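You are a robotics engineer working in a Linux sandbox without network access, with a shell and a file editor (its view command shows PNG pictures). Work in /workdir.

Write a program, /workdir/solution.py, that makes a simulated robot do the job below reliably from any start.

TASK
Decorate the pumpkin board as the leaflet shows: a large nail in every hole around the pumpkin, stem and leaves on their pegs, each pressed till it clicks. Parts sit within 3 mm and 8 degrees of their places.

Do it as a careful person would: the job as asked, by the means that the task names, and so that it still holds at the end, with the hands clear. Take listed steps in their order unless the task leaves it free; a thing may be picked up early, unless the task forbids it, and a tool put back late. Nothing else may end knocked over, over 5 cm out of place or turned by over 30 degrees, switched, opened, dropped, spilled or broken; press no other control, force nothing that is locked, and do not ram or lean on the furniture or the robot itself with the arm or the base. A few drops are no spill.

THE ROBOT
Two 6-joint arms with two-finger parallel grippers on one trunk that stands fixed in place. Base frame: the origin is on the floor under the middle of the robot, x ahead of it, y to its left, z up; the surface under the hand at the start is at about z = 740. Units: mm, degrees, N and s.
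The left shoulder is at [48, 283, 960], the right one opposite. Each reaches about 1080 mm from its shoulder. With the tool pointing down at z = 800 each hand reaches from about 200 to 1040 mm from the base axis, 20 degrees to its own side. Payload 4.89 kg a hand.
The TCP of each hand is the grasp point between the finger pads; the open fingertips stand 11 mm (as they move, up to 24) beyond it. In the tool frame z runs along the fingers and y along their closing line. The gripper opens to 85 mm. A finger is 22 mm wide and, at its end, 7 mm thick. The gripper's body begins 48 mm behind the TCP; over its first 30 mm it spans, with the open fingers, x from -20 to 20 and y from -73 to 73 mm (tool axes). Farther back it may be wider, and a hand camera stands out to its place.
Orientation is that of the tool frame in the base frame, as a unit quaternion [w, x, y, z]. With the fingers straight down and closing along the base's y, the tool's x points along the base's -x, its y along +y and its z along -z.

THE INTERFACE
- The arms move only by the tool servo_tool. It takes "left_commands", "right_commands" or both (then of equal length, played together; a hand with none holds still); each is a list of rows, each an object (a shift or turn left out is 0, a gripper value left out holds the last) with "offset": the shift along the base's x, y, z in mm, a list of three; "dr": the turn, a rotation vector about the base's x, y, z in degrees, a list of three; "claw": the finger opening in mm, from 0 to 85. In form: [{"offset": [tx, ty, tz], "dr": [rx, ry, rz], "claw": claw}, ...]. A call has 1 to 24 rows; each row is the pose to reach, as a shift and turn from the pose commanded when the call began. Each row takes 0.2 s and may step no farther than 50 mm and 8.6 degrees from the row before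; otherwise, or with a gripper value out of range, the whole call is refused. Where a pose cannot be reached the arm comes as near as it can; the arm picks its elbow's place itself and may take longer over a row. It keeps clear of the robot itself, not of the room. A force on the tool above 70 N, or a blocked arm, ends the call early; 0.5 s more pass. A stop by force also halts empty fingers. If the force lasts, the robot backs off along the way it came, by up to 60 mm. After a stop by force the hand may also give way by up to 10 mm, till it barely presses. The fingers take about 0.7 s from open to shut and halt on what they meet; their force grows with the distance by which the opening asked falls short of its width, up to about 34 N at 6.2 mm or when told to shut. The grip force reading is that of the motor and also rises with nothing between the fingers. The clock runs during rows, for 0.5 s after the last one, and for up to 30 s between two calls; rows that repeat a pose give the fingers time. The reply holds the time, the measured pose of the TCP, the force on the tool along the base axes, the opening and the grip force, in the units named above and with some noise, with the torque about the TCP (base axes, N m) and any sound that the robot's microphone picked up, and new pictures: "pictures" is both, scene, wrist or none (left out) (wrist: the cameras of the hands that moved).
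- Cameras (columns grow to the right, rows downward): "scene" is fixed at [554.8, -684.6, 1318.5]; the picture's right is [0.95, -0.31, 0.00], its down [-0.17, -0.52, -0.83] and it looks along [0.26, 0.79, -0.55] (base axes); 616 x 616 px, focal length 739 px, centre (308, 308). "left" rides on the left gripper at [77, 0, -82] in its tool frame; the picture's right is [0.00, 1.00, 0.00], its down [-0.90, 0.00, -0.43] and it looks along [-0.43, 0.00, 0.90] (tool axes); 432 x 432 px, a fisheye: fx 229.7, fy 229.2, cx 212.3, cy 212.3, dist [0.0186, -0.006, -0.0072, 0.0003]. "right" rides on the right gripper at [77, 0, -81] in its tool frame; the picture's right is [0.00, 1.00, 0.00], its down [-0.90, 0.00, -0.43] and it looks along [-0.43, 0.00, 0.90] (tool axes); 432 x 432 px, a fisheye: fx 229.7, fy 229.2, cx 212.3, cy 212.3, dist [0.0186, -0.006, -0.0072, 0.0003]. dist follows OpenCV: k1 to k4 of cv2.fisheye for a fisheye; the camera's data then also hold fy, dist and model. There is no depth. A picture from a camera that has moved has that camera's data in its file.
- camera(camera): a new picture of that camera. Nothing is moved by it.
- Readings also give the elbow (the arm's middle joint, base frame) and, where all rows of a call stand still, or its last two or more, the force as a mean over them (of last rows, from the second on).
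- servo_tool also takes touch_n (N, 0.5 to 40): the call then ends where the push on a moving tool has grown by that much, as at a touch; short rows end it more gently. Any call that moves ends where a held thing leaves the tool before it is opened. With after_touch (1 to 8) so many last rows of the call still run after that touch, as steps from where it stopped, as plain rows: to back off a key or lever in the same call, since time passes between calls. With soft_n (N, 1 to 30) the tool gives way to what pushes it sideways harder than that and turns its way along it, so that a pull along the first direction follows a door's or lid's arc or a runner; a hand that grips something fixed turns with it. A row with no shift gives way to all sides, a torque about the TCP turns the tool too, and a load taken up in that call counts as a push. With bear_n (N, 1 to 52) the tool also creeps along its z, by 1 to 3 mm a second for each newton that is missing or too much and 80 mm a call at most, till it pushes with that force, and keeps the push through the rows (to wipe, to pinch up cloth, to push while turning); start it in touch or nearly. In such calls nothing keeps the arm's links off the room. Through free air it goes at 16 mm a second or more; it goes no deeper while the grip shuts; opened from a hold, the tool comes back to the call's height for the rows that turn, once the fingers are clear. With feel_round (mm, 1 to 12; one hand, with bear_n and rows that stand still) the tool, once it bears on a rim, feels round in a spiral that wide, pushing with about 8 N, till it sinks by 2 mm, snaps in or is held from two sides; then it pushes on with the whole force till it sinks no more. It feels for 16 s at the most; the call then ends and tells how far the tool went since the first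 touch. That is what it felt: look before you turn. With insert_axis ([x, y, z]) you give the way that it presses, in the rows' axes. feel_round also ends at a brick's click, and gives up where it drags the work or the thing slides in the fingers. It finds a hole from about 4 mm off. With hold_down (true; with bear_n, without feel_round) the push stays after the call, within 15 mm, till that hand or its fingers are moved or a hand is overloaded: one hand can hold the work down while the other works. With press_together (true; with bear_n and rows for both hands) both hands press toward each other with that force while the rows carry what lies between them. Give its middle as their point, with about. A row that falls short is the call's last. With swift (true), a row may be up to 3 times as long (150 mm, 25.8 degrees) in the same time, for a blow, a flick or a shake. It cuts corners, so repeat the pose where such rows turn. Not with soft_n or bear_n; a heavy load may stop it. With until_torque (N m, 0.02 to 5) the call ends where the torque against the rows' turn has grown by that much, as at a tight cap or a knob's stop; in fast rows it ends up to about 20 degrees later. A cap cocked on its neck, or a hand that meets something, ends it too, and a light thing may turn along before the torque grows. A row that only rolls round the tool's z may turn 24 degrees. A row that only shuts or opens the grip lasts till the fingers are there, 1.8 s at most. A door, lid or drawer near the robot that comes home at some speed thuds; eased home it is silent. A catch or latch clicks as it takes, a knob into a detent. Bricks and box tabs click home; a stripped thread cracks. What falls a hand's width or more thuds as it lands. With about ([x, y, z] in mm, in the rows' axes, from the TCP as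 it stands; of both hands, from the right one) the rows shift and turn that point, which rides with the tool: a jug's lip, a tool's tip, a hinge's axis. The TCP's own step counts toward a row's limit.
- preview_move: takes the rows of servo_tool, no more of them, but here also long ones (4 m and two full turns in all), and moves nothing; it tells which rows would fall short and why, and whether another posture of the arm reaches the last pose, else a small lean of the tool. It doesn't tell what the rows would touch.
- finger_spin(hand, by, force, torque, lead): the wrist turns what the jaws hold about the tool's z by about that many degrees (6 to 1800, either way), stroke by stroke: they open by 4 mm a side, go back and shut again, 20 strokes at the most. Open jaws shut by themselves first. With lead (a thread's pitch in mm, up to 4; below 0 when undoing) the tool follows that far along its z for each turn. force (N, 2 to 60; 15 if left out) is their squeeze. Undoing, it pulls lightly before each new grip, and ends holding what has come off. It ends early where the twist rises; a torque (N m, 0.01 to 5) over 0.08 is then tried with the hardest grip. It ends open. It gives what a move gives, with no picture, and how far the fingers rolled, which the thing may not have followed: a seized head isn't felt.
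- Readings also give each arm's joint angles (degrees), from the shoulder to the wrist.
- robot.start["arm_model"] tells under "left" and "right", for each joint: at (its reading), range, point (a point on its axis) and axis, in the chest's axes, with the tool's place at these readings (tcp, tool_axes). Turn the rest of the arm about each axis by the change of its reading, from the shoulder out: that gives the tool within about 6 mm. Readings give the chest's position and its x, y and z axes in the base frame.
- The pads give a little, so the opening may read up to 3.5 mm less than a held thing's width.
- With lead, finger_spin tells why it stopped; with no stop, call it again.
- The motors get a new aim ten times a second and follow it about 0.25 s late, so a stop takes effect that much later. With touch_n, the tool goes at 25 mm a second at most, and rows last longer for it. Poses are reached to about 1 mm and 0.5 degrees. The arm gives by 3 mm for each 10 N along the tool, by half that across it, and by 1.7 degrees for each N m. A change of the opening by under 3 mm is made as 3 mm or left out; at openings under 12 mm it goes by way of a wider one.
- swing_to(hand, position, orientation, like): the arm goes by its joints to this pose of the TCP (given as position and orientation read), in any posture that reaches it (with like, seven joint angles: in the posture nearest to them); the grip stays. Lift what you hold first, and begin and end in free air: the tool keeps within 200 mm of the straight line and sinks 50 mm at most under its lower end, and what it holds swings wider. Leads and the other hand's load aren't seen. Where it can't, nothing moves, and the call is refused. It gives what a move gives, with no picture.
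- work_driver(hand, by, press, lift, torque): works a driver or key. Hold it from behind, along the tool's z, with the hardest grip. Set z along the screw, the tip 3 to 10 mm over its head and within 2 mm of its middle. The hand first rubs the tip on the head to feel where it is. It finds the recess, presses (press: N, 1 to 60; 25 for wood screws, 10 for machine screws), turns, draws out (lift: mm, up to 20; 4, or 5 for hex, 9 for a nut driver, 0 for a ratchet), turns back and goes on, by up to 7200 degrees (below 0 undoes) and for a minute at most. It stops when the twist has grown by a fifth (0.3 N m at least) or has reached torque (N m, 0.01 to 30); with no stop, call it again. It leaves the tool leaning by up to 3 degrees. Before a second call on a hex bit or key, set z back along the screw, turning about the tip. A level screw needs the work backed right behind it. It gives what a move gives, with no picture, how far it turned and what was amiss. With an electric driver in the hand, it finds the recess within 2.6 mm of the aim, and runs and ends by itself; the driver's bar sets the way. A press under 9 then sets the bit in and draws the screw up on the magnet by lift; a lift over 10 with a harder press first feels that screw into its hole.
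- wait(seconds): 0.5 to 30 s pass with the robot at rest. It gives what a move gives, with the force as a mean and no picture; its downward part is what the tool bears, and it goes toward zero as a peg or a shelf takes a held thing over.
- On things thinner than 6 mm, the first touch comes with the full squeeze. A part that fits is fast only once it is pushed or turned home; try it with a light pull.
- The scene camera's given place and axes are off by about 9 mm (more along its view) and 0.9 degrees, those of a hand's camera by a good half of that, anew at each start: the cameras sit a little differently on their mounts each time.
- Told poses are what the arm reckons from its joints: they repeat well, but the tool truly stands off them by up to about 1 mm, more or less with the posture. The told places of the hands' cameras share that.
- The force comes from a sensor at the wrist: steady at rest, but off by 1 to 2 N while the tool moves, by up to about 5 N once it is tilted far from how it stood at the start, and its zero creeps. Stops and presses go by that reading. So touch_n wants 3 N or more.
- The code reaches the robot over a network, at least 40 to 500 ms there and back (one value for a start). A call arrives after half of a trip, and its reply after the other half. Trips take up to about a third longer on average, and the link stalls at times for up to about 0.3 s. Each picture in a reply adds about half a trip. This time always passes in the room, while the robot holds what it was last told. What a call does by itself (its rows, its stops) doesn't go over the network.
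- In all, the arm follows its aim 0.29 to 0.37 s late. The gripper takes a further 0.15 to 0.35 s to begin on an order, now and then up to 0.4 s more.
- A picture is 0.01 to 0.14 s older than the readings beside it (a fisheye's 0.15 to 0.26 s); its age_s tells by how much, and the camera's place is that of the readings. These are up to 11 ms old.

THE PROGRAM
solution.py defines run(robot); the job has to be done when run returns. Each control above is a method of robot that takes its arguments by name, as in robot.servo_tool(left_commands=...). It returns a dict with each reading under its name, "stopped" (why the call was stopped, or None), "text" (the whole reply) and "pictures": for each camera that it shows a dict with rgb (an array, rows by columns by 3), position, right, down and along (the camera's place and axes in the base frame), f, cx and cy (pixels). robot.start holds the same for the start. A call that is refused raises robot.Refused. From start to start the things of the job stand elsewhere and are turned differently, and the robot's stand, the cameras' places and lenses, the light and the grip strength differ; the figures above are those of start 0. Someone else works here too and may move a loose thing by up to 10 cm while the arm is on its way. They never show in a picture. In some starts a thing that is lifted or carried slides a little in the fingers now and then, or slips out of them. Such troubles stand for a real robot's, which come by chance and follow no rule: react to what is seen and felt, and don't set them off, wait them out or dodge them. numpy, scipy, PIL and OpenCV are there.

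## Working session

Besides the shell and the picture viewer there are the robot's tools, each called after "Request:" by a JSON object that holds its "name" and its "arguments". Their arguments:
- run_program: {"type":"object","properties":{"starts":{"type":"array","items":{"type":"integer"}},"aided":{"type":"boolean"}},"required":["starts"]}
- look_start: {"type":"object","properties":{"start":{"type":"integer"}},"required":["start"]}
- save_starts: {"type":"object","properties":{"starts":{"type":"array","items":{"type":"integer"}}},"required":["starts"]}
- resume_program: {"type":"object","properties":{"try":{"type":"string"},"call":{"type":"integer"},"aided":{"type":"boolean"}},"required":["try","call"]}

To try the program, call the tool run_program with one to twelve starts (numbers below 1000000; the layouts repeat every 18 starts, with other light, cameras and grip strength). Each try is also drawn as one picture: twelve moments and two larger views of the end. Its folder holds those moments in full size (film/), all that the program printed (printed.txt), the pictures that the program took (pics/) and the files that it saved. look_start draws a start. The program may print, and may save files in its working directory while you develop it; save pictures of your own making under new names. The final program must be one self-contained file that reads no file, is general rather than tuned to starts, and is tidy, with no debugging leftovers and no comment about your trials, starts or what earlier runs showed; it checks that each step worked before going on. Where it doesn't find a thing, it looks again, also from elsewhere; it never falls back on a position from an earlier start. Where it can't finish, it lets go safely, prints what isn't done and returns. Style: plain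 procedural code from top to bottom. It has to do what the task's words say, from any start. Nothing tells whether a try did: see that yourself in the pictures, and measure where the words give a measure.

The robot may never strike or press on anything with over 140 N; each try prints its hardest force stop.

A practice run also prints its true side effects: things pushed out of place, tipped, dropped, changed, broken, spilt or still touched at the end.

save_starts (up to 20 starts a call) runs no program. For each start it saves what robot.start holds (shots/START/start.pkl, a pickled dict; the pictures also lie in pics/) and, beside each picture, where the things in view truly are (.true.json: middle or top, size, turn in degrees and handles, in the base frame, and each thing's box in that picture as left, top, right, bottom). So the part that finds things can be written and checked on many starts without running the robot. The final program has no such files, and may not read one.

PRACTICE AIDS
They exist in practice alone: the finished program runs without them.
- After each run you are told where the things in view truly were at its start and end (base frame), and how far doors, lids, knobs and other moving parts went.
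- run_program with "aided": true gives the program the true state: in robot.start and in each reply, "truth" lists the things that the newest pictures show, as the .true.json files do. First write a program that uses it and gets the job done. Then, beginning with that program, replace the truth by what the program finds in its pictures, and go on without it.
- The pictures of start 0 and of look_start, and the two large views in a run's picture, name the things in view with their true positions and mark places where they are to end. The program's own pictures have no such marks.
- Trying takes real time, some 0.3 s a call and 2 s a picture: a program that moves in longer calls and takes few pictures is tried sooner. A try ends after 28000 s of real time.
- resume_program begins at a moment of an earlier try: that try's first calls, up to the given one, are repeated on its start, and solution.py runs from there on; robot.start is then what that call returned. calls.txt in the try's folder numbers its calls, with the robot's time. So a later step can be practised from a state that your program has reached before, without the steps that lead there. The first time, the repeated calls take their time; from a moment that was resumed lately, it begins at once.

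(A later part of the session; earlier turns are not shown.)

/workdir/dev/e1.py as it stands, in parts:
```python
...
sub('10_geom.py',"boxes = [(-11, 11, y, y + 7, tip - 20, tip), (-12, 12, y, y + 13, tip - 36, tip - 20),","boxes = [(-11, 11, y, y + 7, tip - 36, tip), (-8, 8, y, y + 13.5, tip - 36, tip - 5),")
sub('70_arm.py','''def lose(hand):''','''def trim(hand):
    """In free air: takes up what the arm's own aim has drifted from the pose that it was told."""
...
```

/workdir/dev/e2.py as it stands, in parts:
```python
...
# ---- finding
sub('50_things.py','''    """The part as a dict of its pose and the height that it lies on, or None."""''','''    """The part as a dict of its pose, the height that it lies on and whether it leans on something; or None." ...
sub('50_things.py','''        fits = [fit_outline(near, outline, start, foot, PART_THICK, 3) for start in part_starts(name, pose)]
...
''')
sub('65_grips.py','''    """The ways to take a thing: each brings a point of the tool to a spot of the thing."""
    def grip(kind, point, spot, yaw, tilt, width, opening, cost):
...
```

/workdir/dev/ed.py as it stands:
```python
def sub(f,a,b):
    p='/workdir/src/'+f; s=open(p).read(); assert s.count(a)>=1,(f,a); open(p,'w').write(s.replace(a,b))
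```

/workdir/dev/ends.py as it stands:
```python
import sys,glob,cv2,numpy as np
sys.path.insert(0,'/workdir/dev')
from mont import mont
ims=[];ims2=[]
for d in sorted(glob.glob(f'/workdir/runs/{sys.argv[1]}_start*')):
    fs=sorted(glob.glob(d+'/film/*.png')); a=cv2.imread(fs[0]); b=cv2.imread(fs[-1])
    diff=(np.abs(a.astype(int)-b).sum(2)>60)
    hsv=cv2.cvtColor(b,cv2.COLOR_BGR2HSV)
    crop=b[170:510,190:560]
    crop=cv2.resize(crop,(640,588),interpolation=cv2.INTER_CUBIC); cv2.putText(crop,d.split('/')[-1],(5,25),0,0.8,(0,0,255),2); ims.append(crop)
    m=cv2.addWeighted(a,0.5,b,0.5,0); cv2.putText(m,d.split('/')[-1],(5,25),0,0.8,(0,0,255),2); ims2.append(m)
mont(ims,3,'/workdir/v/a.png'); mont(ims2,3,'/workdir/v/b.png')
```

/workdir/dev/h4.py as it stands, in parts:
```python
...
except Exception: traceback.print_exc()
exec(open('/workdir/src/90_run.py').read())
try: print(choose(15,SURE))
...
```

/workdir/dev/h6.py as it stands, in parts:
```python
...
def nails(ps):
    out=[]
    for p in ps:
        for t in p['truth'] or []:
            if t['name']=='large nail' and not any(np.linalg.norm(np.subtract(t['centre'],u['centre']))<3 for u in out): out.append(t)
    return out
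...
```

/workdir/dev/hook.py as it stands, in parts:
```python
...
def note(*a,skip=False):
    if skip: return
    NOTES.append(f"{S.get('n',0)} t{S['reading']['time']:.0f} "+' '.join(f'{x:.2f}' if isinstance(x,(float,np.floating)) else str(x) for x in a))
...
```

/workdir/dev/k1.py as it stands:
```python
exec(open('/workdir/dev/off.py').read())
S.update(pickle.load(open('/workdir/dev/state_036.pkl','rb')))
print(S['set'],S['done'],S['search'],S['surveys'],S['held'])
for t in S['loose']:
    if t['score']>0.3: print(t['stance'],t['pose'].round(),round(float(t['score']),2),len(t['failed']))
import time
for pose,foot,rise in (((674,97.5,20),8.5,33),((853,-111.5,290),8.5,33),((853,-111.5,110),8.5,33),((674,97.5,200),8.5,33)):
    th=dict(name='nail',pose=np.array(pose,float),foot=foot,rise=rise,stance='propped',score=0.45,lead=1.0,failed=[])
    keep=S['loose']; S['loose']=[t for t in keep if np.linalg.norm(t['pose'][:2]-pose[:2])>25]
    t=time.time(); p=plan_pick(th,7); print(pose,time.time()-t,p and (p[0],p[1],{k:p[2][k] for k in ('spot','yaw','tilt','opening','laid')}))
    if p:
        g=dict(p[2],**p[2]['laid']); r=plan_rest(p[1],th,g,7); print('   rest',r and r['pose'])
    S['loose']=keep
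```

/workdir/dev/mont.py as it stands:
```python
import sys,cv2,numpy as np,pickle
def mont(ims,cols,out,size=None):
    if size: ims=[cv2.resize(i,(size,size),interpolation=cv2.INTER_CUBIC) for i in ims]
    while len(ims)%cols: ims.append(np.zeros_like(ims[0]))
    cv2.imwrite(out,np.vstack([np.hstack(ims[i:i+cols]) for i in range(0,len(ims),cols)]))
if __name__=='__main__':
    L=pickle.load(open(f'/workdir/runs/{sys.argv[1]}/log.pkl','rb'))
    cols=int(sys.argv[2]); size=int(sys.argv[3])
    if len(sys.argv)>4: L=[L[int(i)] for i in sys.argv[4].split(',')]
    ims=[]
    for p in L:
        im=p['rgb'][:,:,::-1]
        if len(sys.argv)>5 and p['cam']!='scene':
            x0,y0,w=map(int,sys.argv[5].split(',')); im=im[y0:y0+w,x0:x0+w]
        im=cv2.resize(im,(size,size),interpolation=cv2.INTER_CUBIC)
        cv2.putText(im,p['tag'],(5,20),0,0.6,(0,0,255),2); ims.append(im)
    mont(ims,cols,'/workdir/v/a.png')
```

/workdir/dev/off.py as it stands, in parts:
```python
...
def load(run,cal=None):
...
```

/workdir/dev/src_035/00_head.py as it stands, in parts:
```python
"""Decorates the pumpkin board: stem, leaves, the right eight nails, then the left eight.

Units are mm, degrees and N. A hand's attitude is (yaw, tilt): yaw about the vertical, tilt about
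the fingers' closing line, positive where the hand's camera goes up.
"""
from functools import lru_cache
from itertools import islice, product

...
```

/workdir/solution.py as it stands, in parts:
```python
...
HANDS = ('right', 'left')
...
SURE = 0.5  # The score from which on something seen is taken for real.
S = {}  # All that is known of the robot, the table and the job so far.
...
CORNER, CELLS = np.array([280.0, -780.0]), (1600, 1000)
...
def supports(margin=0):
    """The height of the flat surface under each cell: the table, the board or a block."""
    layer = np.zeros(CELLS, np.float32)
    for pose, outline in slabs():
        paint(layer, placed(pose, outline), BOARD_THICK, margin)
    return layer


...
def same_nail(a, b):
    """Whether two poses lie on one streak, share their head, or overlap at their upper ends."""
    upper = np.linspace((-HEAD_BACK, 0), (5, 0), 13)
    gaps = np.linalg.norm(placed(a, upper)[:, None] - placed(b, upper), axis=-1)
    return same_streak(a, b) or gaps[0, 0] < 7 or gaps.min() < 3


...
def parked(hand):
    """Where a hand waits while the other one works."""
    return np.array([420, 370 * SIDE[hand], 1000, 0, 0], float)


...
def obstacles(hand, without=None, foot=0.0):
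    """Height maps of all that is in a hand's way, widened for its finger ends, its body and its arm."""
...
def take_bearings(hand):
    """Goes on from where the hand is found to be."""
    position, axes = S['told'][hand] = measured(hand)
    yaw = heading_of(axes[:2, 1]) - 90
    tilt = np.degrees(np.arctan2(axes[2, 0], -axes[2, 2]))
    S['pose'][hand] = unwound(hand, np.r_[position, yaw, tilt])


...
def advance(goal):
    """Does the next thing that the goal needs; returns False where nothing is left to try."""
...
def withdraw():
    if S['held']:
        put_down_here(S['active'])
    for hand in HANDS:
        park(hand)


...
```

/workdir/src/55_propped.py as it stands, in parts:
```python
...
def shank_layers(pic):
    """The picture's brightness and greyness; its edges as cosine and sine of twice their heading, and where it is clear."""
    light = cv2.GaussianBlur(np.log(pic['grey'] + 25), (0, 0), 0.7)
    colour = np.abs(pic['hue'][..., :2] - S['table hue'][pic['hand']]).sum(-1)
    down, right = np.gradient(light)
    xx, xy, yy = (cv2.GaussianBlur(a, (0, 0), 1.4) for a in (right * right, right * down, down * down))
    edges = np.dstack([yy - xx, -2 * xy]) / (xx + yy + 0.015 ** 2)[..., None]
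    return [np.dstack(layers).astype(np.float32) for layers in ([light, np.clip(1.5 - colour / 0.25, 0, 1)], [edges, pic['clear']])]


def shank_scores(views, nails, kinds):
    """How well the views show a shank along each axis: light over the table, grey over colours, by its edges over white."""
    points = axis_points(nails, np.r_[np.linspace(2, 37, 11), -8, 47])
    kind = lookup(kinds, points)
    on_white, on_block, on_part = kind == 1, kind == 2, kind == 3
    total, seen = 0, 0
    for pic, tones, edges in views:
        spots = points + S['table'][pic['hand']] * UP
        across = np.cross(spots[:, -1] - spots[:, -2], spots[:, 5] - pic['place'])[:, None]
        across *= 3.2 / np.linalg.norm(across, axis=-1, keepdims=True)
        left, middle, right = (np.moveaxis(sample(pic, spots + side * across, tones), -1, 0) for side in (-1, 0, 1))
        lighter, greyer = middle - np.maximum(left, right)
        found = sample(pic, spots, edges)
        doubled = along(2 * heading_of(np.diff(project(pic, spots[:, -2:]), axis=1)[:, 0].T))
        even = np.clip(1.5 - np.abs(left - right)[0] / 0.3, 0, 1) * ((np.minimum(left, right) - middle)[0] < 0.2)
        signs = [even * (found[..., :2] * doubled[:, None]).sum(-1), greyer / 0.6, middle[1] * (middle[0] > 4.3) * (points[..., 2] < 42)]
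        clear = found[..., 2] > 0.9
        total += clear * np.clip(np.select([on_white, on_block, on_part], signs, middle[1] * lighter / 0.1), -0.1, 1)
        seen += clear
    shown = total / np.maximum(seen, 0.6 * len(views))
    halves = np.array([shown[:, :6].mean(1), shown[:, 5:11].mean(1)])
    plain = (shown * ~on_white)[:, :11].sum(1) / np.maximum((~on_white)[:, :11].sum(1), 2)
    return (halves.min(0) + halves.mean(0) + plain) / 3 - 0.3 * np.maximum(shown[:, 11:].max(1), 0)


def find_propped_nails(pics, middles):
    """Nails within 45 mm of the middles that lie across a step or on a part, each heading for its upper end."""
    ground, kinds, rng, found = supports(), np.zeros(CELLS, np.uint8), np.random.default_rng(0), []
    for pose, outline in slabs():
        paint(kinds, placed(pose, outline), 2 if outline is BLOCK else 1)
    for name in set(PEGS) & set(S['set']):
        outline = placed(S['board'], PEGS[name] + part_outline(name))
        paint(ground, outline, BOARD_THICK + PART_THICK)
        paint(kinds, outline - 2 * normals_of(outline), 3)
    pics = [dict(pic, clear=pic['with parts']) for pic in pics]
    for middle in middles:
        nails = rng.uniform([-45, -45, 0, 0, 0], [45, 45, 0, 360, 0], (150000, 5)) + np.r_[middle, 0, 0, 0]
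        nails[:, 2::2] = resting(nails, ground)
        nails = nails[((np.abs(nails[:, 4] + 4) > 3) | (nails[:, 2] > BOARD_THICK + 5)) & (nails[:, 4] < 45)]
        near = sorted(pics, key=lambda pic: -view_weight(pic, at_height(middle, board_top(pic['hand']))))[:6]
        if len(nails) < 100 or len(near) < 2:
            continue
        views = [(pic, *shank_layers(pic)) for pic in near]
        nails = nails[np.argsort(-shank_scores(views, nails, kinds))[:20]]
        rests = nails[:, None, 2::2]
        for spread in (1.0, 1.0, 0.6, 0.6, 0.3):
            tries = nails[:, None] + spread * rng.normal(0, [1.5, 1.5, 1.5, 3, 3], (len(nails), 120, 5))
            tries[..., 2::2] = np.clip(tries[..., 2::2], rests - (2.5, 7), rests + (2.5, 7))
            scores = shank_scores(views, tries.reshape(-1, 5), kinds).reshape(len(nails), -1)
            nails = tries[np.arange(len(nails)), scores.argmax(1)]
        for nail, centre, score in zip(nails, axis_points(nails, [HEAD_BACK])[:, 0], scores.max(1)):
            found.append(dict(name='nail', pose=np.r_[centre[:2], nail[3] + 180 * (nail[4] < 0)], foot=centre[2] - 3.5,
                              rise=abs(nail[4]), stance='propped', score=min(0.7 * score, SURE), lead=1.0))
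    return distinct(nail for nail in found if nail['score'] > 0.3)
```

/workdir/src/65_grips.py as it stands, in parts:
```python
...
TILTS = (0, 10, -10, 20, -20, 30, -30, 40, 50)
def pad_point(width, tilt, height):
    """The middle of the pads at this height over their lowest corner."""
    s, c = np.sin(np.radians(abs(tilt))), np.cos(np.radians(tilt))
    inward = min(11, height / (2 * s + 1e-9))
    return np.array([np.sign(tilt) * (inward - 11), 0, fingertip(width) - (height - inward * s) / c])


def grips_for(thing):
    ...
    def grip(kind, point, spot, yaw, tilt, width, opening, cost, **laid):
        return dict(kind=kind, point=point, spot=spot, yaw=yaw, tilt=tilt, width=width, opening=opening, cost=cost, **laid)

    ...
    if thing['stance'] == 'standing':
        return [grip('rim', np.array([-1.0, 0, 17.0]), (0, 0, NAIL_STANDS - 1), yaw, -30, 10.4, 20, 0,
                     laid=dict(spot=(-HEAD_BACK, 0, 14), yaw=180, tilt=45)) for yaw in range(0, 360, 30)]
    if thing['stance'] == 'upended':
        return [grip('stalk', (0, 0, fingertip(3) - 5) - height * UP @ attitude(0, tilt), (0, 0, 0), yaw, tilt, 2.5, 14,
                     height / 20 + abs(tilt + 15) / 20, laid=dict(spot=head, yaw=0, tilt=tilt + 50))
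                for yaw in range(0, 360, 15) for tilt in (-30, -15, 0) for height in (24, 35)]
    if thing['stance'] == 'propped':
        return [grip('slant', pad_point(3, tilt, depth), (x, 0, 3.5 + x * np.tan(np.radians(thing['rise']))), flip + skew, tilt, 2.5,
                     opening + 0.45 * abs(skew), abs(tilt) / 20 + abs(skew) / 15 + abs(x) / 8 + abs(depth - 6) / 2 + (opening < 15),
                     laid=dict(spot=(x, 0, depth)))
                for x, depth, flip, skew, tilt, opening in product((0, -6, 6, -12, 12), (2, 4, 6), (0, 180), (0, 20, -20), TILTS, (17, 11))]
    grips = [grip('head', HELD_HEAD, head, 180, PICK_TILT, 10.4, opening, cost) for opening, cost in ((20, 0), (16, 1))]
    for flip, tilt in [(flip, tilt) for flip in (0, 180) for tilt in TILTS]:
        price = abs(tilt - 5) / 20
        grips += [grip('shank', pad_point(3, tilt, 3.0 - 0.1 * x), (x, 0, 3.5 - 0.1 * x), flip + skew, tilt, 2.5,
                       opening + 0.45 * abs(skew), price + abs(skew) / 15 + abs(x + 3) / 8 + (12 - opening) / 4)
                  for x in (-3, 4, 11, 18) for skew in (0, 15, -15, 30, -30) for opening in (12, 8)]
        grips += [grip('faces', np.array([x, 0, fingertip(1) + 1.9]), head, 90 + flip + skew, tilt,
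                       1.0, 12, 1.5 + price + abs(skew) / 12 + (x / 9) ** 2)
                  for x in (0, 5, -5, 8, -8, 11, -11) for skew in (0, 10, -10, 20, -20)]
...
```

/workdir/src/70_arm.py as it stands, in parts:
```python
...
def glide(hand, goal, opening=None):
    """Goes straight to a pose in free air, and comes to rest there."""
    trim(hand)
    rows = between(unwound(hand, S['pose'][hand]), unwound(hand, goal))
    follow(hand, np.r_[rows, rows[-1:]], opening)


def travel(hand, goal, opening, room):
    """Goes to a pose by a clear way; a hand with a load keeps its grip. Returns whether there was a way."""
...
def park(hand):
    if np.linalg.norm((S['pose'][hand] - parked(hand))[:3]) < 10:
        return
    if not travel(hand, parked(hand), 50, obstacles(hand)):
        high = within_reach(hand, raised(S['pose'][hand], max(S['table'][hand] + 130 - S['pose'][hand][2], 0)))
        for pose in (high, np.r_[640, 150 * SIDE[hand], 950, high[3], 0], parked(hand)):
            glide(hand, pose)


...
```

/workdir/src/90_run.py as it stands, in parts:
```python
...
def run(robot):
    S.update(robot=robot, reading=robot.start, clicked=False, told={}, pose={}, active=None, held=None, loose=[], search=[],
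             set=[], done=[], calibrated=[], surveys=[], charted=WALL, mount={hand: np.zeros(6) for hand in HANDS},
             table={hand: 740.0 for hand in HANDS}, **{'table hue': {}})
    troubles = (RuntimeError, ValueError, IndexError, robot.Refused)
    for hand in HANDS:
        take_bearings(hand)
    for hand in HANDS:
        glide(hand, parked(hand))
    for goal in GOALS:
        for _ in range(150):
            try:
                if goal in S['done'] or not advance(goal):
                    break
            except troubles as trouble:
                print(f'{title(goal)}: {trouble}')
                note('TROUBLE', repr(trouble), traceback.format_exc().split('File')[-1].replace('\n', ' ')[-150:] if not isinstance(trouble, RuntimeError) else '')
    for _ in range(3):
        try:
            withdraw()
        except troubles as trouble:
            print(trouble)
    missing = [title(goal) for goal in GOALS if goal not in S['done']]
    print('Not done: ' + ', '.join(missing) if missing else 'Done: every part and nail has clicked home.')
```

```bash
cd /workdir && python3 - <<'E'
import sys; sys.path.insert(0,'dev')
from ed import sub
sub('65_grips.py', "laid=dict(spot=(x, 0, depth)))", "laid=dict(spot=(x, 0, depth + 0.5)))")
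E
python3 dev/k1.py | tail -8
cat > dev/tail_prop2.py <<'E'
def run(robot):
    S.update(pickle.load(open('/workdir/dev/state_036.pkl','rb')))
    S.update(robot=robot, reading=robot.start, search=[], n=0)
    for hand in HANDS: take_bearings(hand)
    global things_for
    S['loose']=[t for t in S['loose'] if t['score']>SURE]
    known=[t['pose'] for t in S['loose']]+[np.array([787.,330,107])]
    S['loose']+=[dict(name='nail',pose=np.array(p,float),foot=8.5,rise=30,stance='propped',score=0.45,lead=1.0,failed=[]) for p in ((674,97,20),(852,-111,110))]
    _things=things_for
    def things_for(goal): return [t for t in _things(goal) if 'origin' in t or not any(same_nail(t['pose'],k) for k in known)]
    for goal in (7,8):
        S['surveys']=[len(S['set'])]*3
        for _ in range(25):
            try:
                if goal in S['done'] or not advance(goal): break
            except RuntimeError as trouble: note('TROUBLE',repr(trouble))
    withdraw()
E
(cat src/[0-9]*.py dev/hook.py; cat dev/tail_prop2.py dev/tail.py) > solution.py; python3 -m py_compile solution.py
```

```text
(674, 97.5, 20) 0.2872326374053955 (np.float64(9.083333333333332), 'left', {'spot': (-6, 0, np.float64(-0.3964455591850635)), 'yaw': -20, 'tilt': 0, 'opening': 26.0, 'laid': {'spot': (-6, 0, 6.5)}})
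   rest [580. 140.  40.]
(853, -111.5, 290) 0.21231770515441895 (np.float64(9.375906032713157), 'left', {'spot': (6, 0, np.float64(7.3964455591850635)), 'yaw': 0, 'tilt': -30, 'opening': 17.0, 'laid': {'spot': (6, 0, 6.5)}})
   rest [580. 140.  40.]
(853, -111.5, 110) 0.24837684631347656 (np.float64(10.092343773712763), 'right', {'spot': (-6, 0, np.float64(-0.3964455591850635)), 'yaw': -20, 'tilt': 0, 'opening': 26.0, 'laid': {'spot': (-6, 0, 6.5)}})
   rest [ 580. -100.  260.]
(674, 97.5, 200) 0.22524380683898926 (np.float64(8.5), 'left', {'spot': (12, 0, np.float64(11.292891118370127)), 'yaw': 0, 'tilt': 0, 'opening': 17.0, 'laid': {'spot': (12, 0, 6.5)}})
   rest [580. 140.  40.]
```

Request:
{"name": "resume_program", "arguments": {"try": "036_start35", "call": 2739, "aided": true}}

```text
start 35: the program ran to its end; ended at 6314 s after 133 calls; force stops 0; side effects: none; picture: runs/037_start35/film.png
truly, at the start (base frame, mm): drilled pumpkin board middle [810.0, 25.0, 753.0], turned -90.0 degrees; large nail middle [736.0, 353.0, 743.0], turned 20.0 degrees; large nail middle [588.0, 20.0, 743.0], turned 93.0 degrees; large nail middle [786.0, 330.0, 743.0], turned 175.0 degrees; large nail middle [612.0, 207.0, 743.0], turned 82.0 degrees; large nail middle [691.0, 184.0, 743.0], turned 86.0 degrees; large nail middle [878.0, 312.0, 743.0], turned 176.0 degrees; large nail middle [1018.0, 305.0, 743.0], turned -60.0 degrees; large nail middle [598.0, 274.0, 743.0], turned 82.0 degrees; large nail middle [887.0, -220.0, 743.0], turned 101.0 degrees; large nail middle [642.0, -166.0, 743.0], turned 37.0 degrees; large nail middle [617.0, -28.0, 743.0], turned 97.0 degrees; large nail middle [760.0, -252.0, 743.0], turned -114.0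 degrees; large nail middle [894.0, -144.0, 743.0], turned -95.0 degrees; large nail middle [616.0, -110.0, 743.0], turned -133.0 degrees; large nail middle [584.0, 110.0, 743.0], turned -147.0 degrees
truly, at the end (base frame, mm): drilled pumpkin board middle [810.0, 25.0, 753.0], turned -90.0 degrees; large nail middle [736.0, 353.0, 743.0], turned 20.0 degrees; large nail middle [799.0, -72.0, 766.0], turned 164.0 degrees; large nail middle [787.0, 330.0, 743.0], turned 175.0 degrees; large nail middle [873.0, 5.0, 761.0], turned 131.0 degrees; large nail middle [830.0, -59.0, 766.0], turned 145.0 degrees; large nail middle [715.0, 10.0, 766.0], turned 4.0 degrees; large nail middle [1018.0, 305.0, 743.0], turned -60.0 degrees; large nail middle [598.0, 274.0, 743.0], turned 82.0 degrees; large nail middle [874.0, -41.0, 761.0], turned 52.0 degrees; large nail middle [721.0, -22.0, 766.0], turned -156.0 degrees; large nail middle [854.0, -34.0, 766.0], turned -165.0 degrees; large nail middle [715.0, 44.0, 766.0], turned -15.0 degrees; large nail middle [863.0, -3.0, 766.0], turned -145.0 degrees; large nail middle [765.0, -68.0, 766.0], turned -146.0 degrees; large nail middle [736.0, -51.0, 766.0], turned -145.0 degrees
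cpu 15 MB 322 pics 30 surveys [11, 11, 11] trouble 0
```

```bash
cd /workdir && ls -ld --time-style=full-iso runs/037_start35 && cut -c1-190 runs/037_start35/notes.txt | head -60
```

```text
drwxr-xr-x 4 agent agent 4096 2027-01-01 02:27:30.186757875 +0000 runs/037_start35
0 t6023 doubt None
7 t6034 look nail [674.  97.  20.] 0.45 -> (array([674.47,  97.24,  24.92]), 0.5, 1.0)
7 t6034 doubt None
16 t6054 look nail [ 852. -111.  110.] 0.45 -> (array([ 853.49, -111.5 ,  469.33]), 0.5, 1.0)
16 t6054 GOAL 7 right slant 0 False
21 t6065 doubt (array([ 852.73, -111.12,  108.63]), 0.5, 1.0)
28 t6078 look nail [ 853.49 -111.5   469.33] 0.50 -> (array([ 853.07, -110.8 ,  106.77]), 0.5, 1.0)
32 t6091 take right slant 0 -20 [ 0.    0.   20.36] touched False 0.00 [-0.01 -0.26  0.57]
34 t6094 width 3.10 31.60
38 t6107 laid [ 580. -100.   60.] -0.50 2.70
40 t6111 GOAL 7 right head 50.00 True
46 t6122 doubt (array([ 578.47, -100.63,  225.69]), 0.94, 0.48)
53 t6132 look nail [ 580. -100.   60.] 1.00 -> (array([ 578.48, -101.13,  225.76]), 0.97, 0.56)
58 t6148 take right head 50.00 180 [-7.3  0.  20.6] touched True 0.13 [ 0.13 -0.03 -0.15]
60 t6151 width 10.50 37.20
63 t6158 board [808.78  24.23 269.8 ]
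68 t6167 nail 7 yaw -10.00 drop 0.09 [-0.39 -0.5 ]
70 t6173 probe (0, 0) 4.50 [0.5  0.09]
71 t6178 pushed 12.30 [0.62 0.52] True [1.1, 0.2, 16.8]
73 t6183 GOAL 8 right slant 0 False
78 t6190 doubt (array([673.5 ,  98.2 ,  26.04]), 0.5, 1.0)
85 t6201 look nail [674.47  97.24  24.92] 0.50 -> (array([675.18,  98.43, 383.87]), 0.5, 1.0)
85 t6201 cannot grip
89 t6214 take right slant 10 0 [-5.24  0.   23.35] touched False 0.00 [ 0.01  0.07 -0.06]
91 t6217 width 3.10 31.10
95 t6230 laid [ 580. -100.   60.] -0.50 3.10
97 t6233 GOAL 8 right head 50.00 True
103 t6245 doubt (array([ 579.5 , -102.4 ,  238.51]), 0.97, 0.59)
110 t6255 look nail [ 580. -100.   60.] 1.00 -> (array([ 579.49, -102.64,  238.27]), 0.98, 0.56)
115 t6271 take right head 50.00 180 [-7.3  0.  20.6] touched True 0.03 [-0.01  0.55 -0.25]
117 t6274 width 10.50 36.30
120 t6282 board [808.85  24.15 269.81]
125 t6290 nail 8 yaw 0.00 drop 0.49 [-0.47 -0.28]
127 t6296 probe (0, 0) 4.50 [0.41 0.61]
128 t6301 pushed 12.50 [0.71 0.41] True [-1.4, -0.7, 15.4]
```

```bash
cd /workdir && python3 - <<'E'
import sys,glob; sys.path.insert(0,'dev')
from ed import sub
for f in glob.glob('src/*.py'):
    s=open(f).read().replace("**{'table hue': {}}","table_hue={}").replace("'table hue'","'table_hue'").replace("'with parts'","'clear_with_parts'")
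    open(f,'w').write(s)
sub('00_head.py', '''left eight.

Units''', '''left eight.

The hand cameras map the table and find the board, the parts and the nails. Each thing is looked at
again before it is gripped, laid down handier if need be, felt into its place and pressed till it
clicks. What has slipped or been moved is searched for and taken again.

Units''')
sub('70_arm.py', """    if not travel(hand, parked(hand), 50, obstacles(hand)):
""", """    if 'others' not in S:  # Till the table is mapped, the hands stay high over it.
        glide(hand, parked(hand))
    elif not travel(hand, parked(hand), 50, obstacles(hand)):
""")
sub('90_run.py', """    for hand in HANDS:
        glide(hand, parked(hand))
""", "")
sub('90_run.py', "IndexError, robot.Refused)", "IndexError, cv2.error, robot.Refused)")
sub('55_propped.py', "    ground, kinds, rng, found = supports(), np.zeros(CELLS, np.uint8), np.random.default_rng(0), []\n",
 "    ground, kinds = supports(), np.zeros(CELLS, np.uint8)\n    rng, found = np.random.default_rng(0), []\n")
sub('55_propped.py', """    return [np.dstack(layers).astype(np.float32) for layers in ([light, np.clip(1.5 - colour / 0.25, 0, 1)], [edges, pic['clear']])]
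""", """    greyness = np.clip(1.5 - colour / 0.25, 0, 1)
    return np.dstack([light, greyness]).astype(np.float32), np.dstack([edges, pic['clear']]).astype(np.float32)
""")
sub('55_propped.py', """        signs = [even * (found[..., :2] * doubled[:, None]).sum(-1), greyer / 0.6, middle[1] * (middle[0] > 4.3) * (points[..., 2] < 42)]
""", """        signs = [even * (found[..., :2] * doubled[:, None]).sum(-1), greyer / 0.6,
                 middle[1] * (middle[0] > 4.3) * (points[..., 2] < 42)]
""")
sub('65_grips.py', """        return [grip('slant', pad_point(3, tilt, depth), (x, 0, 3.5 + x * np.tan(np.radians(thing['rise']))), flip + skew, tilt, 2.5,
                     opening + 0.45 * abs(skew), abs(tilt) / 20 + abs(skew) / 15 + abs(x) / 8 + abs(depth - 6) / 2 + (opening < 15),
                     laid=dict(spot=(x, 0, depth + 0.5)))
                for x, depth, flip, skew, tilt, opening in product((0, -6, 6, -12, 12), (2, 4, 6), (0, 180), (0, 20, -20), TILTS, (17, 11))]
""", """        slope = np.tan(np.radians(thing['rise']))
        ways = product((0, -6, 6, -12, 12), (2, 4, 6), (0, 180), (0, 20, -20), TILTS, (17, 11))
        return [grip('slant', pad_point(3, tilt, depth), (x, 0, 3.5 + x * slope), flip + skew, tilt, 2.5,
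                     opening + 0.45 * abs(skew), abs(tilt) / 20 + abs(skew) / 15 + abs(x) / 8 + 3 - depth / 2 + (opening < 15),
                     laid=dict(spot=(x, 0, depth + 0.5))) for x, depth, flip, skew, tilt, opening in ways]
""")
E
python3 dev/strip.py; awk 'length>130{print FILENAME":"FNR": "$0}' solution.py; sed -n '/^def fetch/,$p' solution.py
```

```text
unused top-level: []
2124 lines; longest 137
solution.py:631:             return dict(name=name, pose=fitted, foot=foot, stance='lying', leaning=lift > 0 or agreement < 0.7, score=1.0, lead=1.0)
solution.py:796:     fits = [slide_to_head(*patch_at(start, SHANK_HEIGHTS), ends, start) for start, ends in ((pose, heads), (reverse, heads[::-1]))]
solution.py:816:         yield frame, [cv2.warpAffine(image, back, (size, size), flags=cv2.INTER_LINEAR | cv2.WARP_INVERSE_MAP) for image in images]
solution.py:2037:         return np.linalg.norm(thing['pose'][:2] - S['board'][:2]) / 5000 + 0.2 * len(thing['failed']) - min(thing['score'], SURE) - handy
def fetch(goal, thing, hand, grip, direct):
    """Takes the thing, and sets it into its place if the grip allows that."""
    activate(hand)
    S['clicked'] = False
    thing['failed'].append(grip_key(hand, grip))
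    if not examine(hand, thing, look_before_grip(hand, thing, grip)):
        return
    room = obstacles(hand, thing, thing['foot'])
    if not can_grip(hand, thing, grip, room, 'tight'):
        plan = best_grip(thing, goal, {hand: room}, False)
        if not plan:
            return
        grip, direct = plan[2:]
    if take(hand, thing, grip) and direct:
        (set_part if goal in PEGS else set_nail)(hand, goal)


def check_on(things):
    thing = max(things, key=lambda thing: thing['score'])
    thing['examined'] = True
    examine('left' if thing['pose'][1] > 0 else 'right', thing, [])


def advance(goal):
    """Does the next thing that the goal needs; returns False where nothing is left to try."""
    hand, things = S['active'], things_for(goal)
    unchecked = [thing for thing in things if not thing.get('examined')]
    doubtful = [thing for thing in unchecked if thing['score'] <= SURE]
    if goal in S['set']:
        finish(hand, goal)
    elif S['held']:
        lay_down(hand, goal)
    elif S['search']:
        if search_around(hand, S['search'].pop()):
            S['search'] = []
    elif doubtful and sum(thing['score'] > SURE for thing in things) < len(GOALS) - len(S['set']):
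        check_on(doubtful)
    elif choice := choose(goal, SURE):
        fetch(goal, *choice)
    elif unchecked:
        check_on(unchecked)
    elif choice := choose(goal, 0.3):
        fetch(goal, *choice)
    elif S['surveys'].count(len(S['set'])) < 3:
        survey()
    else:
        return False
    return True


def withdraw():
    if S['held']:
        put_down_here(S['active'])
    for hand in HANDS:
        park(hand)


def run(robot):
    S.update(robot=robot, reading=robot.start, clicked=False, told={}, pose={}, active=None, held=None, loose=[], search=[],
             set=[], done=[], calibrated=[], surveys=[], charted=WALL, mount={hand: np.zeros(6) for hand in HANDS},
             table={hand: 740.0 for hand in HANDS}, table_hue={})
    troubles = (RuntimeError, ValueError, IndexError, cv2.error, robot.Refused)
    for hand in HANDS:
        take_bearings(hand)
    for goal in GOALS:
        for _ in range(150):
            try:
                if goal in S['done'] or not advance(goal):
                    break
            except troubles as trouble:
                print(f'{title(goal)}: {trouble}')
    for _ in range(3):
        try:
            withdraw()
        except troubles as trouble:
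            print(trouble)
    missing = [title(goal) for goal in GOALS if goal not in S['done']]
    print('Not done: ' + ', '.join(missing) if missing else 'Done: every part and nail has clicked home.')
```

```bash
cd /workdir && python3 - <<'E'
import sys,glob; sys.path.insert(0,'dev')
from ed import sub
sub('50_things.py', "stance='lying', leaning=lift > 0 or agreement < 0.7, score=1.0, lead=1.0)", "stance='lying', leaning=lift > 0 or agreement < 0.7,\n                        score=1.0, lead=1.0)")
sub('50_things.py', "ends, start) for start, ends in ((pose, heads), (reverse, heads[::-1]))]", "ends, start)\n            for start, ends in ((pose, heads), (reverse, heads[::-1]))]")
sub('50_things.py', "cv2.WARP_INVERSE_MAP) for image in images]", "cv2.WARP_INVERSE_MAP)\n                      for image in images]")
sub('90_run.py', "        return np.linalg.norm(thing['pose'][:2] - S['board'][:2]) / 5000 + 0.2", "        distance = np.linalg.norm(thing['pose'][:2] - S['board'][:2])\n        return distance / 5000 + 0.2")
E
python3 dev/strip.py && python3 -m py_compile solution.py && python3 -c "import solution" && grep -n "#" solution.py | cut -c1-150 && grep -nE "open\(|pickle|truth|import " solution.py; rm -rf dev/src_038; cp -r src dev/src_038; cp solution.py dev/final_038.py
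```

```text
unused top-level: []
2128 lines; longest 129
24:# The kit, in the board's frame: origin in the board's middle, the stem toward +y.
49:SURE = 0.5  # The score from which on something seen is taken for real.
50:S = {}  # All that is known of the robot, the table and the job so far.
53:# ---------------------------------------------------------------- geometry and cameras
205:# ---------------------------------------------------------------- the board
362:# ---------------------------------------------------------------- the table and what stands on it
589:# ---------------------------------------------------------------- finding the parts and the nails
1047:# ---------------------------------------------------------------- reach, room and ways
1048:# A hand's pose is (x, y, z, yaw, tilt), with the TCP's place.
1218:# ---------------------------------------------------------------- choosing grips and places
1226:# Spot, yaw and width of the grip across each part's sides.
1418:# ---------------------------------------------------------------- moving the hands
1550:    if 'others' not in S:  # Till the table is mapped, the hands stay high over it.
1564:# ---------------------------------------------------------------- looking over the table
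1703:    for pose in S['blocks']:  # A nail may stand anywhere in a block.
1728:# ---------------------------------------------------------------- taking and laying down
1877:# ---------------------------------------------------------------- setting things into the board
2023:# ---------------------------------------------------------------- the job
10:from functools import lru_cache
11:from itertools import islice, product
13:import cv2
14:import numpy as np
15:from scipy import ndimage
16:from scipy.optimize import least_squares
17:from scipy.spatial.transform import Rotation
```

Request:
{"name": "run_program", "arguments": {"starts": [114,115,116,117,120,123], "aided": false}}

```text
start 114: the program ran to its end; ended at 1743 s after 840 calls; force stops 0; side effects: none; picture: runs/038_start114/film.png
truly, at the start (base frame, mm): drilled pumpkin board middle [810.0, 75.0, 753.0], turned -90.0 degrees; large nail middle [706.0, 414.0, 743.0], turned 163.0 degrees; large nail middle [642.0, 182.0, 743.0], turned 27.0 degrees; large nail middle [661.0, 357.0, 743.0], turned 34.0 degrees; large nail middle [578.0, 30.0, 743.0], turned -126.0 degrees; large nail middle [903.0, -105.0, 743.0], turned -6.0 degrees; large nail middle [790.0, -212.0, 743.0], turned -49.0 degrees; large nail middle [616.0, 116.0, 743.0], turned 115.0 degrees; large nail middle [592.0, -75.0, 743.0], turned 70.0 degrees; large nail middle [647.0, -131.0, 743.0], turned 52.0 degrees; large nail middle [641.0, 23.0, 743.0], turned 93.0 degrees; large nail middle [632.0, -37.0, 743.0], turned -127.0 degrees; large nail middle [771.0, -79.0, 743.0], turned -56.0 degrees; curly stem middle [981.0, -225.0, 746.0], turned 154.0 degrees; thick green leaf middle [924.0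, 245.0, 746.0], turned 21.0 degrees; thick yellow leaf middle [951.0, 365.0, 746.0], turned 29.0 degrees
truly, at the end (base frame, mm): drilled pumpkin board middle [810.0, 75.0, 753.0], turned -90.0 degrees; large nail middle [864.0, 102.0, 766.0], turned 174.0 degrees; large nail middle [855.0, 134.0, 766.0], turned -105.0 degrees; large nail middle [715.0, 94.0, 766.0], turned 146.0 degrees; large nail middle [765.0, 171.0, 766.0], turned 93.0 degrees; large nail middle [766.0, -18.0, 766.0], turned 175.0 degrees; large nail middle [830.0, 157.0, 766.0], turned -94.0 degrees; large nail middle [715.0, 60.0, 766.0], turned 144.0 degrees; large nail middle [854.0, 16.0, 766.0], turned 166.0 degrees; large nail middle [736.0, -2.0, 766.0], turned -176.0 degrees; large nail middle [799.0, 172.0, 766.0], turned -76.0 degrees; large nail middle [800.0, -22.0, 766.0], turned 175.0 degrees; large nail middle [735.0, 154.0, 766.0], turned 165.0 degrees; large nail middle [717.0, 126.0, 766.0], turned 176.0 degrees; large nail middle [831.0, -10.0, 766.0], turned 176.0 degrees; large nail middle [721.0, 28.0, 766.0], turned -155.0 degrees
stem: it slipped out of the right hand
Done: every part and nail has clicked home.

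start 115: the program ran to its end; ended at 2273 s after 1141 calls; force stops 0; side effects: none; picture: runs/038_start115/film.png
truly, at the start (base frame, mm): drilled pumpkin board middle [810.0, 25.0, 753.0], turned -90.0 degrees; large nail middle [605.0, 84.0, 743.0], turned -6.0 degrees; large nail middle [899.0, 293.0, 743.0], turned -29.0 degrees; large nail middle [961.0, 232.0, 743.0], turned 89.0 degrees; large nail middle [817.0, 180.0, 743.0], turned -118.0 degrees; large nail middle [589.0, -69.0, 743.0], turned -132.0 degrees; large nail middle [603.0, 177.0, 743.0], turned 159.0 degrees; large nail middle [860.0, 356.0, 743.0], turned 108.0 degrees; large nail middle [990.0, 315.0, 743.0], turned 93.0 degrees; large nail middle [817.0, -131.0, 743.0], turned 98.0 degrees; large nail middle [604.0, 6.0, 743.0], turned -112.0 degrees; large nail middle [630.0, -118.0, 743.0], turned 66.0 degrees; large nail middle [893.0, -220.0, 743.0], turned 130.0 degrees; large nail middle [931.0, -283.0, 743.0], turned 35.0 degrees; large nail middle [523.0, -33.0, 743.0], turned 116.0 degrees; large nail middle [834.0, -265.0, 743.0], turned 45.0 degrees
truly, at the end (base frame, mm): drilled pumpkin board middle [809.0, 25.0, 753.0], turned -90.0 degrees; large nail middle [854.0, 85.0, 766.0], turned -137.0 degrees; large nail middle [715.0, 44.0, 766.0], turned 146.0 degrees; large nail middle [864.0, 52.0, 766.0], turned 44.0 degrees; large nail middle [863.0, -2.0, 766.0], turned 174.0 degrees; large nail middle [765.0, -68.0, 766.0], turned 135.0 degrees; large nail middle [736.0, -51.0, 766.0], turned 167.0 degrees; large nail middle [798.0, 122.0, 766.0], turned 105.0 degrees; large nail middle [829.0, 107.0, 766.0], turned 75.0 degrees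; large nail middle [715.0, 10.0, 766.0], turned 164.0 degrees; large nail middle [830.0, -59.0, 766.0], turned -174.0 degrees; large nail middle [799.0, -72.0, 766.0], turned 174.0 degrees; large nail middle [721.0, -22.0, 766.0], turned 174.0 degrees; large nail middle [765.0, 121.0, 766.0], turned -165.0 degrees; large nail middle [735.0, 104.0, 766.0], turned 155.0 degrees; large nail middle [717.0, 76.0, 766.0], turned 144.0 degrees
nail 2: it slipped out of the right hand
nail 4: it slipped out of the left hand
nail 6: it slipped out of the left hand
nail 6: it slipped out of the left hand
Done: every part and nail has clicked home.

start 116: the program ran to its end; ended at 6604 s after 3114 calls; force stops 0; side effects: none; picture: runs/038_start116/film.png
truly, at the start (base frame, mm): drilled pumpkin board middle [810.0, 25.0, 753.0], turned -90.0 degrees; large nail middle [613.0, 195.0, 743.0], turned 116.0 degrees; large nail middle [659.0, 228.0, 743.0], turned 168.0 degrees; large nail middle [687.0, 303.0, 743.0], turned 100.0 degrees; large nail middle [633.0, 11.0, 743.0], turned 113.0 degrees; large nail middle [634.0, 117.0, 743.0], turned 90.0 degrees; large nail middle [792.0, 293.0, 743.0], turned 13.0 degrees; large nail middle [609.0, 65.0, 743.0], turned -170.0 degrees; large nail middle [798.0, -265.0, 743.0], turned -148.0 degrees; large nail middle [733.0, -259.0, 743.0], turned 30.0 degrees; large nail middle [615.0, -34.0, 743.0], turned -157.0 degrees; large nail middle [568.0, -116.0, 743.0], turned -101.0 degrees; large nail middle [885.0, -140.0, 743.0], turned -12.0 degrees; large nail middle [642.0, -174.0, 743.0], turned 71.0 degrees; large nail middle [966.0, -64.0, 743.0], turned -3.0 degrees; curly stem middle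 [918.0, -256.0, 746.0], turned 47.0 degrees
truly, at the end (base frame, mm): drilled pumpkin board middle [810.0, 25.0, 753.0], turned -90.0 degrees; large nail middle [715.0, 10.0, 766.0], turned 173.0 degrees; large nail middle [736.0, -51.0, 766.0], turned 164.0 degrees; large nail middle [855.0, 85.0, 766.0], turned -136.0 degrees; large nail middle [830.0, 107.0, 766.0], turned 144.0 degrees; large nail middle [863.0, -2.0, 766.0], turned 174.0 degrees; large nail middle [854.0, -34.0, 766.0], turned -148.0 degrees; large nail middle [716.0, 44.0, 766.0], turned 175.0 degrees; large nail middle [766.0, -68.0, 766.0], turned 135.0 degrees; large nail middle [800.0, -72.0, 766.0], turned -145.0 degrees; large nail middle [736.0, 105.0, 766.0], turned 165.0 degrees; large nail middle [765.0, 121.0, 766.0], turned -135.0 degrees; large nail middle [831.0, -59.0, 766.0], turned -145.0 degrees; large nail middle [717.0, 76.0, 766.0], turned -175.0 degrees; large nail middle [799.0, 122.0, 766.0], turned -74.0 degrees; large nail middle [723.0, -47.0, 775.0], turned -2.0 degrees
nail 2: it slipped out of the right hand
nail 2: it slipped out of the right hand
nail 16: it slipped out of the right hand
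Not done: nail 16

start 117: the program ran to its end; ended at 1716 s after 804 calls; force stops 0; side effects: none; picture: runs/038_start117/film.png
truly, at the start (base frame, mm): drilled pumpkin board middle [810.0, 25.0, 753.0], turned -90.0 degrees; large nail middle [610.0, -99.0, 743.0], turned -8.0 degrees; large nail middle [918.0, 261.0, 743.0], turned 117.0 degrees; large nail middle [535.0, 77.0, 743.0], turned 24.0 degrees; large nail middle [581.0, 213.0, 743.0], turned 170.0 degrees; large nail middle [622.0, 75.0, 743.0], turned 116.0 degrees; large nail middle [885.0, 218.0, 743.0], turned -100.0 degrees; large nail middle [938.0, 190.0, 743.0], turned -90.0 degrees; large nail middle [643.0, -150.0, 743.0], turned 143.0 degrees; large nail middle [814.0, -282.0, 743.0], turned 100.0 degrees; large nail middle [741.0, -265.0, 743.0], turned 139.0 degrees; large nail middle [605.0, 23.0, 743.0], turned 162.0 degrees; large nail middle [824.0, -132.0, 743.0], turned -84.0 degrees; large nail middle [707.0, -126.0, 743.0], turned 109.0 degrees; large nail middle [921.0, -135.0, 743.0], turned 88.0 degrees; large nail middle [561.0, 29.0, 743.0], turned -160.0 degrees
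truly, at the end (base frame, mm): drilled pumpkin board middle [810.0, 25.0, 753.0], turned -90.0 degrees; large nail middle [715.0, 10.0, 766.0], turned 174.0 degrees; large nail middle [735.0, 105.0, 766.0], turned 135.0 degrees; large nail middle [765.0, 121.0, 766.0], turned 125.0 degrees; large nail middle [799.0, 122.0, 766.0], turned 74.0 degrees; large nail middle [830.0, 107.0, 766.0], turned 45.0 degrees; large nail middle [830.0, -59.0, 766.0], turned 144.0 degrees; large nail middle [736.0, -51.0, 766.0], turned 135.0 degrees; large nail middle [715.0, 44.0, 766.0], turned -156.0 degrees; large nail middle [864.0, 52.0, 766.0], turned -174.0 degrees; large nail middle [855.0, 85.0, 766.0], turned -136.0 degrees; large nail middle [766.0, -68.0, 766.0], turned -145.0 degrees; large nail middle [863.0, -2.0, 766.0], turned -176.0 degrees; large nail middle [854.0, -34.0, 766.0], turned -176.0 degrees; large nail middle [799.0, -72.0, 766.0], turned -175.0 degrees; large nail middle [717.0, 76.0, 766.0], turned 175.0 degrees
Done: every part and nail has clicked home.

start 120: the program ran to its end; ended at 1799 s after 880 calls; force stops 0; side effects: none; picture: runs/038_start120/film.png
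truly, at the start (base frame, mm): drilled pumpkin board middle [810.0, 25.0, 753.0], turned -90.0 degrees; large nail middle [958.0, 106.0, 743.0], turned -100.0 degrees; large nail middle [639.0, -70.0, 743.0], turned -88.0 degrees; large nail middle [635.0, 232.0, 743.0], turned 88.0 degrees; large nail middle [817.0, 308.0, 743.0], turned 94.0 degrees; large nail middle [516.0, 193.0, 743.0], turned -143.0 degrees; large nail middle [635.0, 138.0, 743.0], turned 154.0 degrees; large nail middle [720.0, 248.0, 767.0], turned 66.0 degrees; large nail middle [792.0, 368.0, 743.0], turned 136.0 degrees; large nail middle [526.0, -12.0, 743.0], turned -146.0 degrees; large nail middle [676.0, -259.0, 743.0], turned -98.0 degrees; large nail middle [800.0, -242.0, 743.0], turned 41.0 degrees; large nail middle [860.0, -132.0, 743.0], turned 99.0 degrees; large nail middle [627.0, -178.0, 743.0], turned 156.0 degrees; large nail middle [545.0, -235.0, 743.0], turned 161.0 degrees; large nail middle [969.0, -252.0, 743.0], turned -4.0 degrees
truly, at the end (base frame, mm): drilled pumpkin board middle [810.0, 25.0, 753.0], turned -90.0 degrees; large nail middle [854.0, -34.0, 766.0], turned -166.0 degrees; large nail middle [831.0, -60.0, 766.0], turned -176.0 degrees; large nail middle [721.0, -22.0, 766.0], turned -155.0 degrees; large nail middle [716.0, 44.0, 766.0], turned 144.0 degrees; large nail middle [799.0, 122.0, 766.0], turned -76.0 degrees; large nail middle [766.0, -68.0, 766.0], turned 136.0 degrees; large nail middle [865.0, 52.0, 766.0], turned 66.0 degrees; large nail middle [830.0, 107.0, 766.0], turned -126.0 degrees; large nail middle [718.0, 76.0, 766.0], turned 144.0 degrees; large nail middle [736.0, 104.0, 766.0], turned 135.0 degrees; large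 nail middle [736.0, -51.0, 766.0], turned -146.0 degrees; large nail middle [863.0, -3.0, 766.0], turned -145.0 degrees; large nail middle [715.0, 10.0, 766.0], turned 155.0 degrees; large nail middle [855.0, 84.0, 766.0], turned -106.0 degrees; large nail middle [765.0, 121.0, 766.0], turned -135.0 degrees
Done: every part and nail has clicked home.

start 123: the program ran to its end; ended at 1831 s after 830 calls; force stops 0; side effects: none; picture: runs/038_start123/film.png
truly, at the start (base frame, mm): drilled pumpkin board middle [796.0, 13.0, 753.0], turned -89.0 degrees; large nail middle [869.0, 178.0, 743.0], turned -24.0 degrees; large nail middle [779.0, 354.0, 743.0], turned -180.0 degrees; large nail middle [593.0, 38.0, 743.0], turned -131.0 degrees; large nail middle [772.0, 205.0, 766.0], turned 50.0 degrees; large nail middle [534.0, 252.0, 743.0], turned 26.0 degrees; large nail middle [612.0, -100.0, 743.0], turned -140.0 degrees; large nail middle [718.0, 338.0, 743.0], turned 145.0 degrees; large nail middle [521.0, 193.0, 743.0], turned 137.0 degrees; large nail middle [606.0, 142.0, 743.0], turned -169.0 degrees; large nail middle [724.0, -259.0, 743.0], turned 159.0 degrees; large nail middle [943.0, -179.0, 743.0], turned -67.0 degrees; large nail middle [961.0, -243.0, 743.0], turned -23.0 degrees; large nail middle [596.0, -51.0, 743.0], turned -95.0 degrees; large nail middle [967.0, 20.0, 743.0], turned 53.0 degrees; large nail middle [569.0, -146.0, 743.0], turned 162.0 degrees
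truly, at the end (base frame, mm): drilled pumpkin board middle [796.0, 13.0, 753.0], turned -89.0 degrees; large nail middle [841.0, -46.0, 766.0], turned 165.0 degrees; large nail middle [840.0, 73.0, 766.0], turned -136.0 degrees; large nail middle [787.0, -85.0, 766.0], turned 132.0 degrees; large nail middle [818.0, -71.0, 766.0], turned 24.0 degrees; large nail middle [850.0, 41.0, 766.0], turned -169.0 degrees; large nail middle [724.0, -65.0, 766.0], turned 164.0 degrees; large nail middle [814.0, 95.0, 766.0], turned 74.0 degrees; large nail middle [783.0, 110.0, 766.0], turned 84.0 degrees; large nail middle [708.0, -35.0, 766.0], turned 135.0 degrees; large nail middle [720.0, 91.0, 766.0], turned 133.0 degrees; large nail middle [701.0, 30.0, 766.0], turned -155.0 degrees; large nail middle [750.0, 108.0, 766.0], turned -45.0 degrees; large nail middle [754.0, -81.0, 766.0], turned 167.0 degrees; large nail middle [850.0, -14.0, 766.0], turned 175.0 degrees; large nail middle [703.0, 62.0, 766.0], turned 175.0 degrees
Done: every part and nail has clicked home.
```

```bash
cd /workdir && ls -ld --time-style=full-iso runs/038*; ls runs/038_start116/pics | wc -l; ls runs/038_start116/pics | head -4;  ls runs/038_start116/pics | tail -4; cat runs/038_start116/pics/$(ls runs/038_start116/pics | grep json | tail -1); ls runs/038_start116/film; python3 dev/ends.py 038
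```

```text
drwxr-xr-x 4 agent agent 4096 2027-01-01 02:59:26.018827897 +0000 runs/038_start114
drwxr-xr-x 4 agent agent 4096 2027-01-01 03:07:12.934844963 +0000 runs/038_start115
drwxr-xr-x 4 agent agent 4096 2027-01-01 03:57:24.666955039 +0000 runs/038_start116
drwxr-xr-x 4 agent agent 4096 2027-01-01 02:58:49.806826574 +0000 runs/038_start117
drwxr-xr-x 4 agent agent 4096 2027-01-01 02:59:52.422828862 +0000 runs/038_start120
drwxr-xr-x 4 agent agent 4096 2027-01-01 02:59:53.894828916 +0000 runs/038_start123
1694
000_left.json
000_left.png
000_right.json
000_right.png
989_right.json
989_right.png
991_right.json
991_right.png
{"position": [505.7, -119.1, 874.8], "right": [-0.9839, 0.1786, -0.0026], "down": [0.1599, 0.8873, 0.4325], "along": [0.0796, 0.4251, -0.9016], "f": 229.7, "cx": 212.3, "cy": 212.3, "fy": 229.2, "dist": [0.0186, -0.006, -0.0072, 0.0003], "model": "fisheye", "age_s": 0.222}00_0s.png
01_113s.png
02_273s.png
03_642s.png
04_1089s.png
05_1658s.png
06_2266s.png
07_3090s.png
08_3807s.png
09_4681s.png
10_5469s.png
11_6604s.png
```

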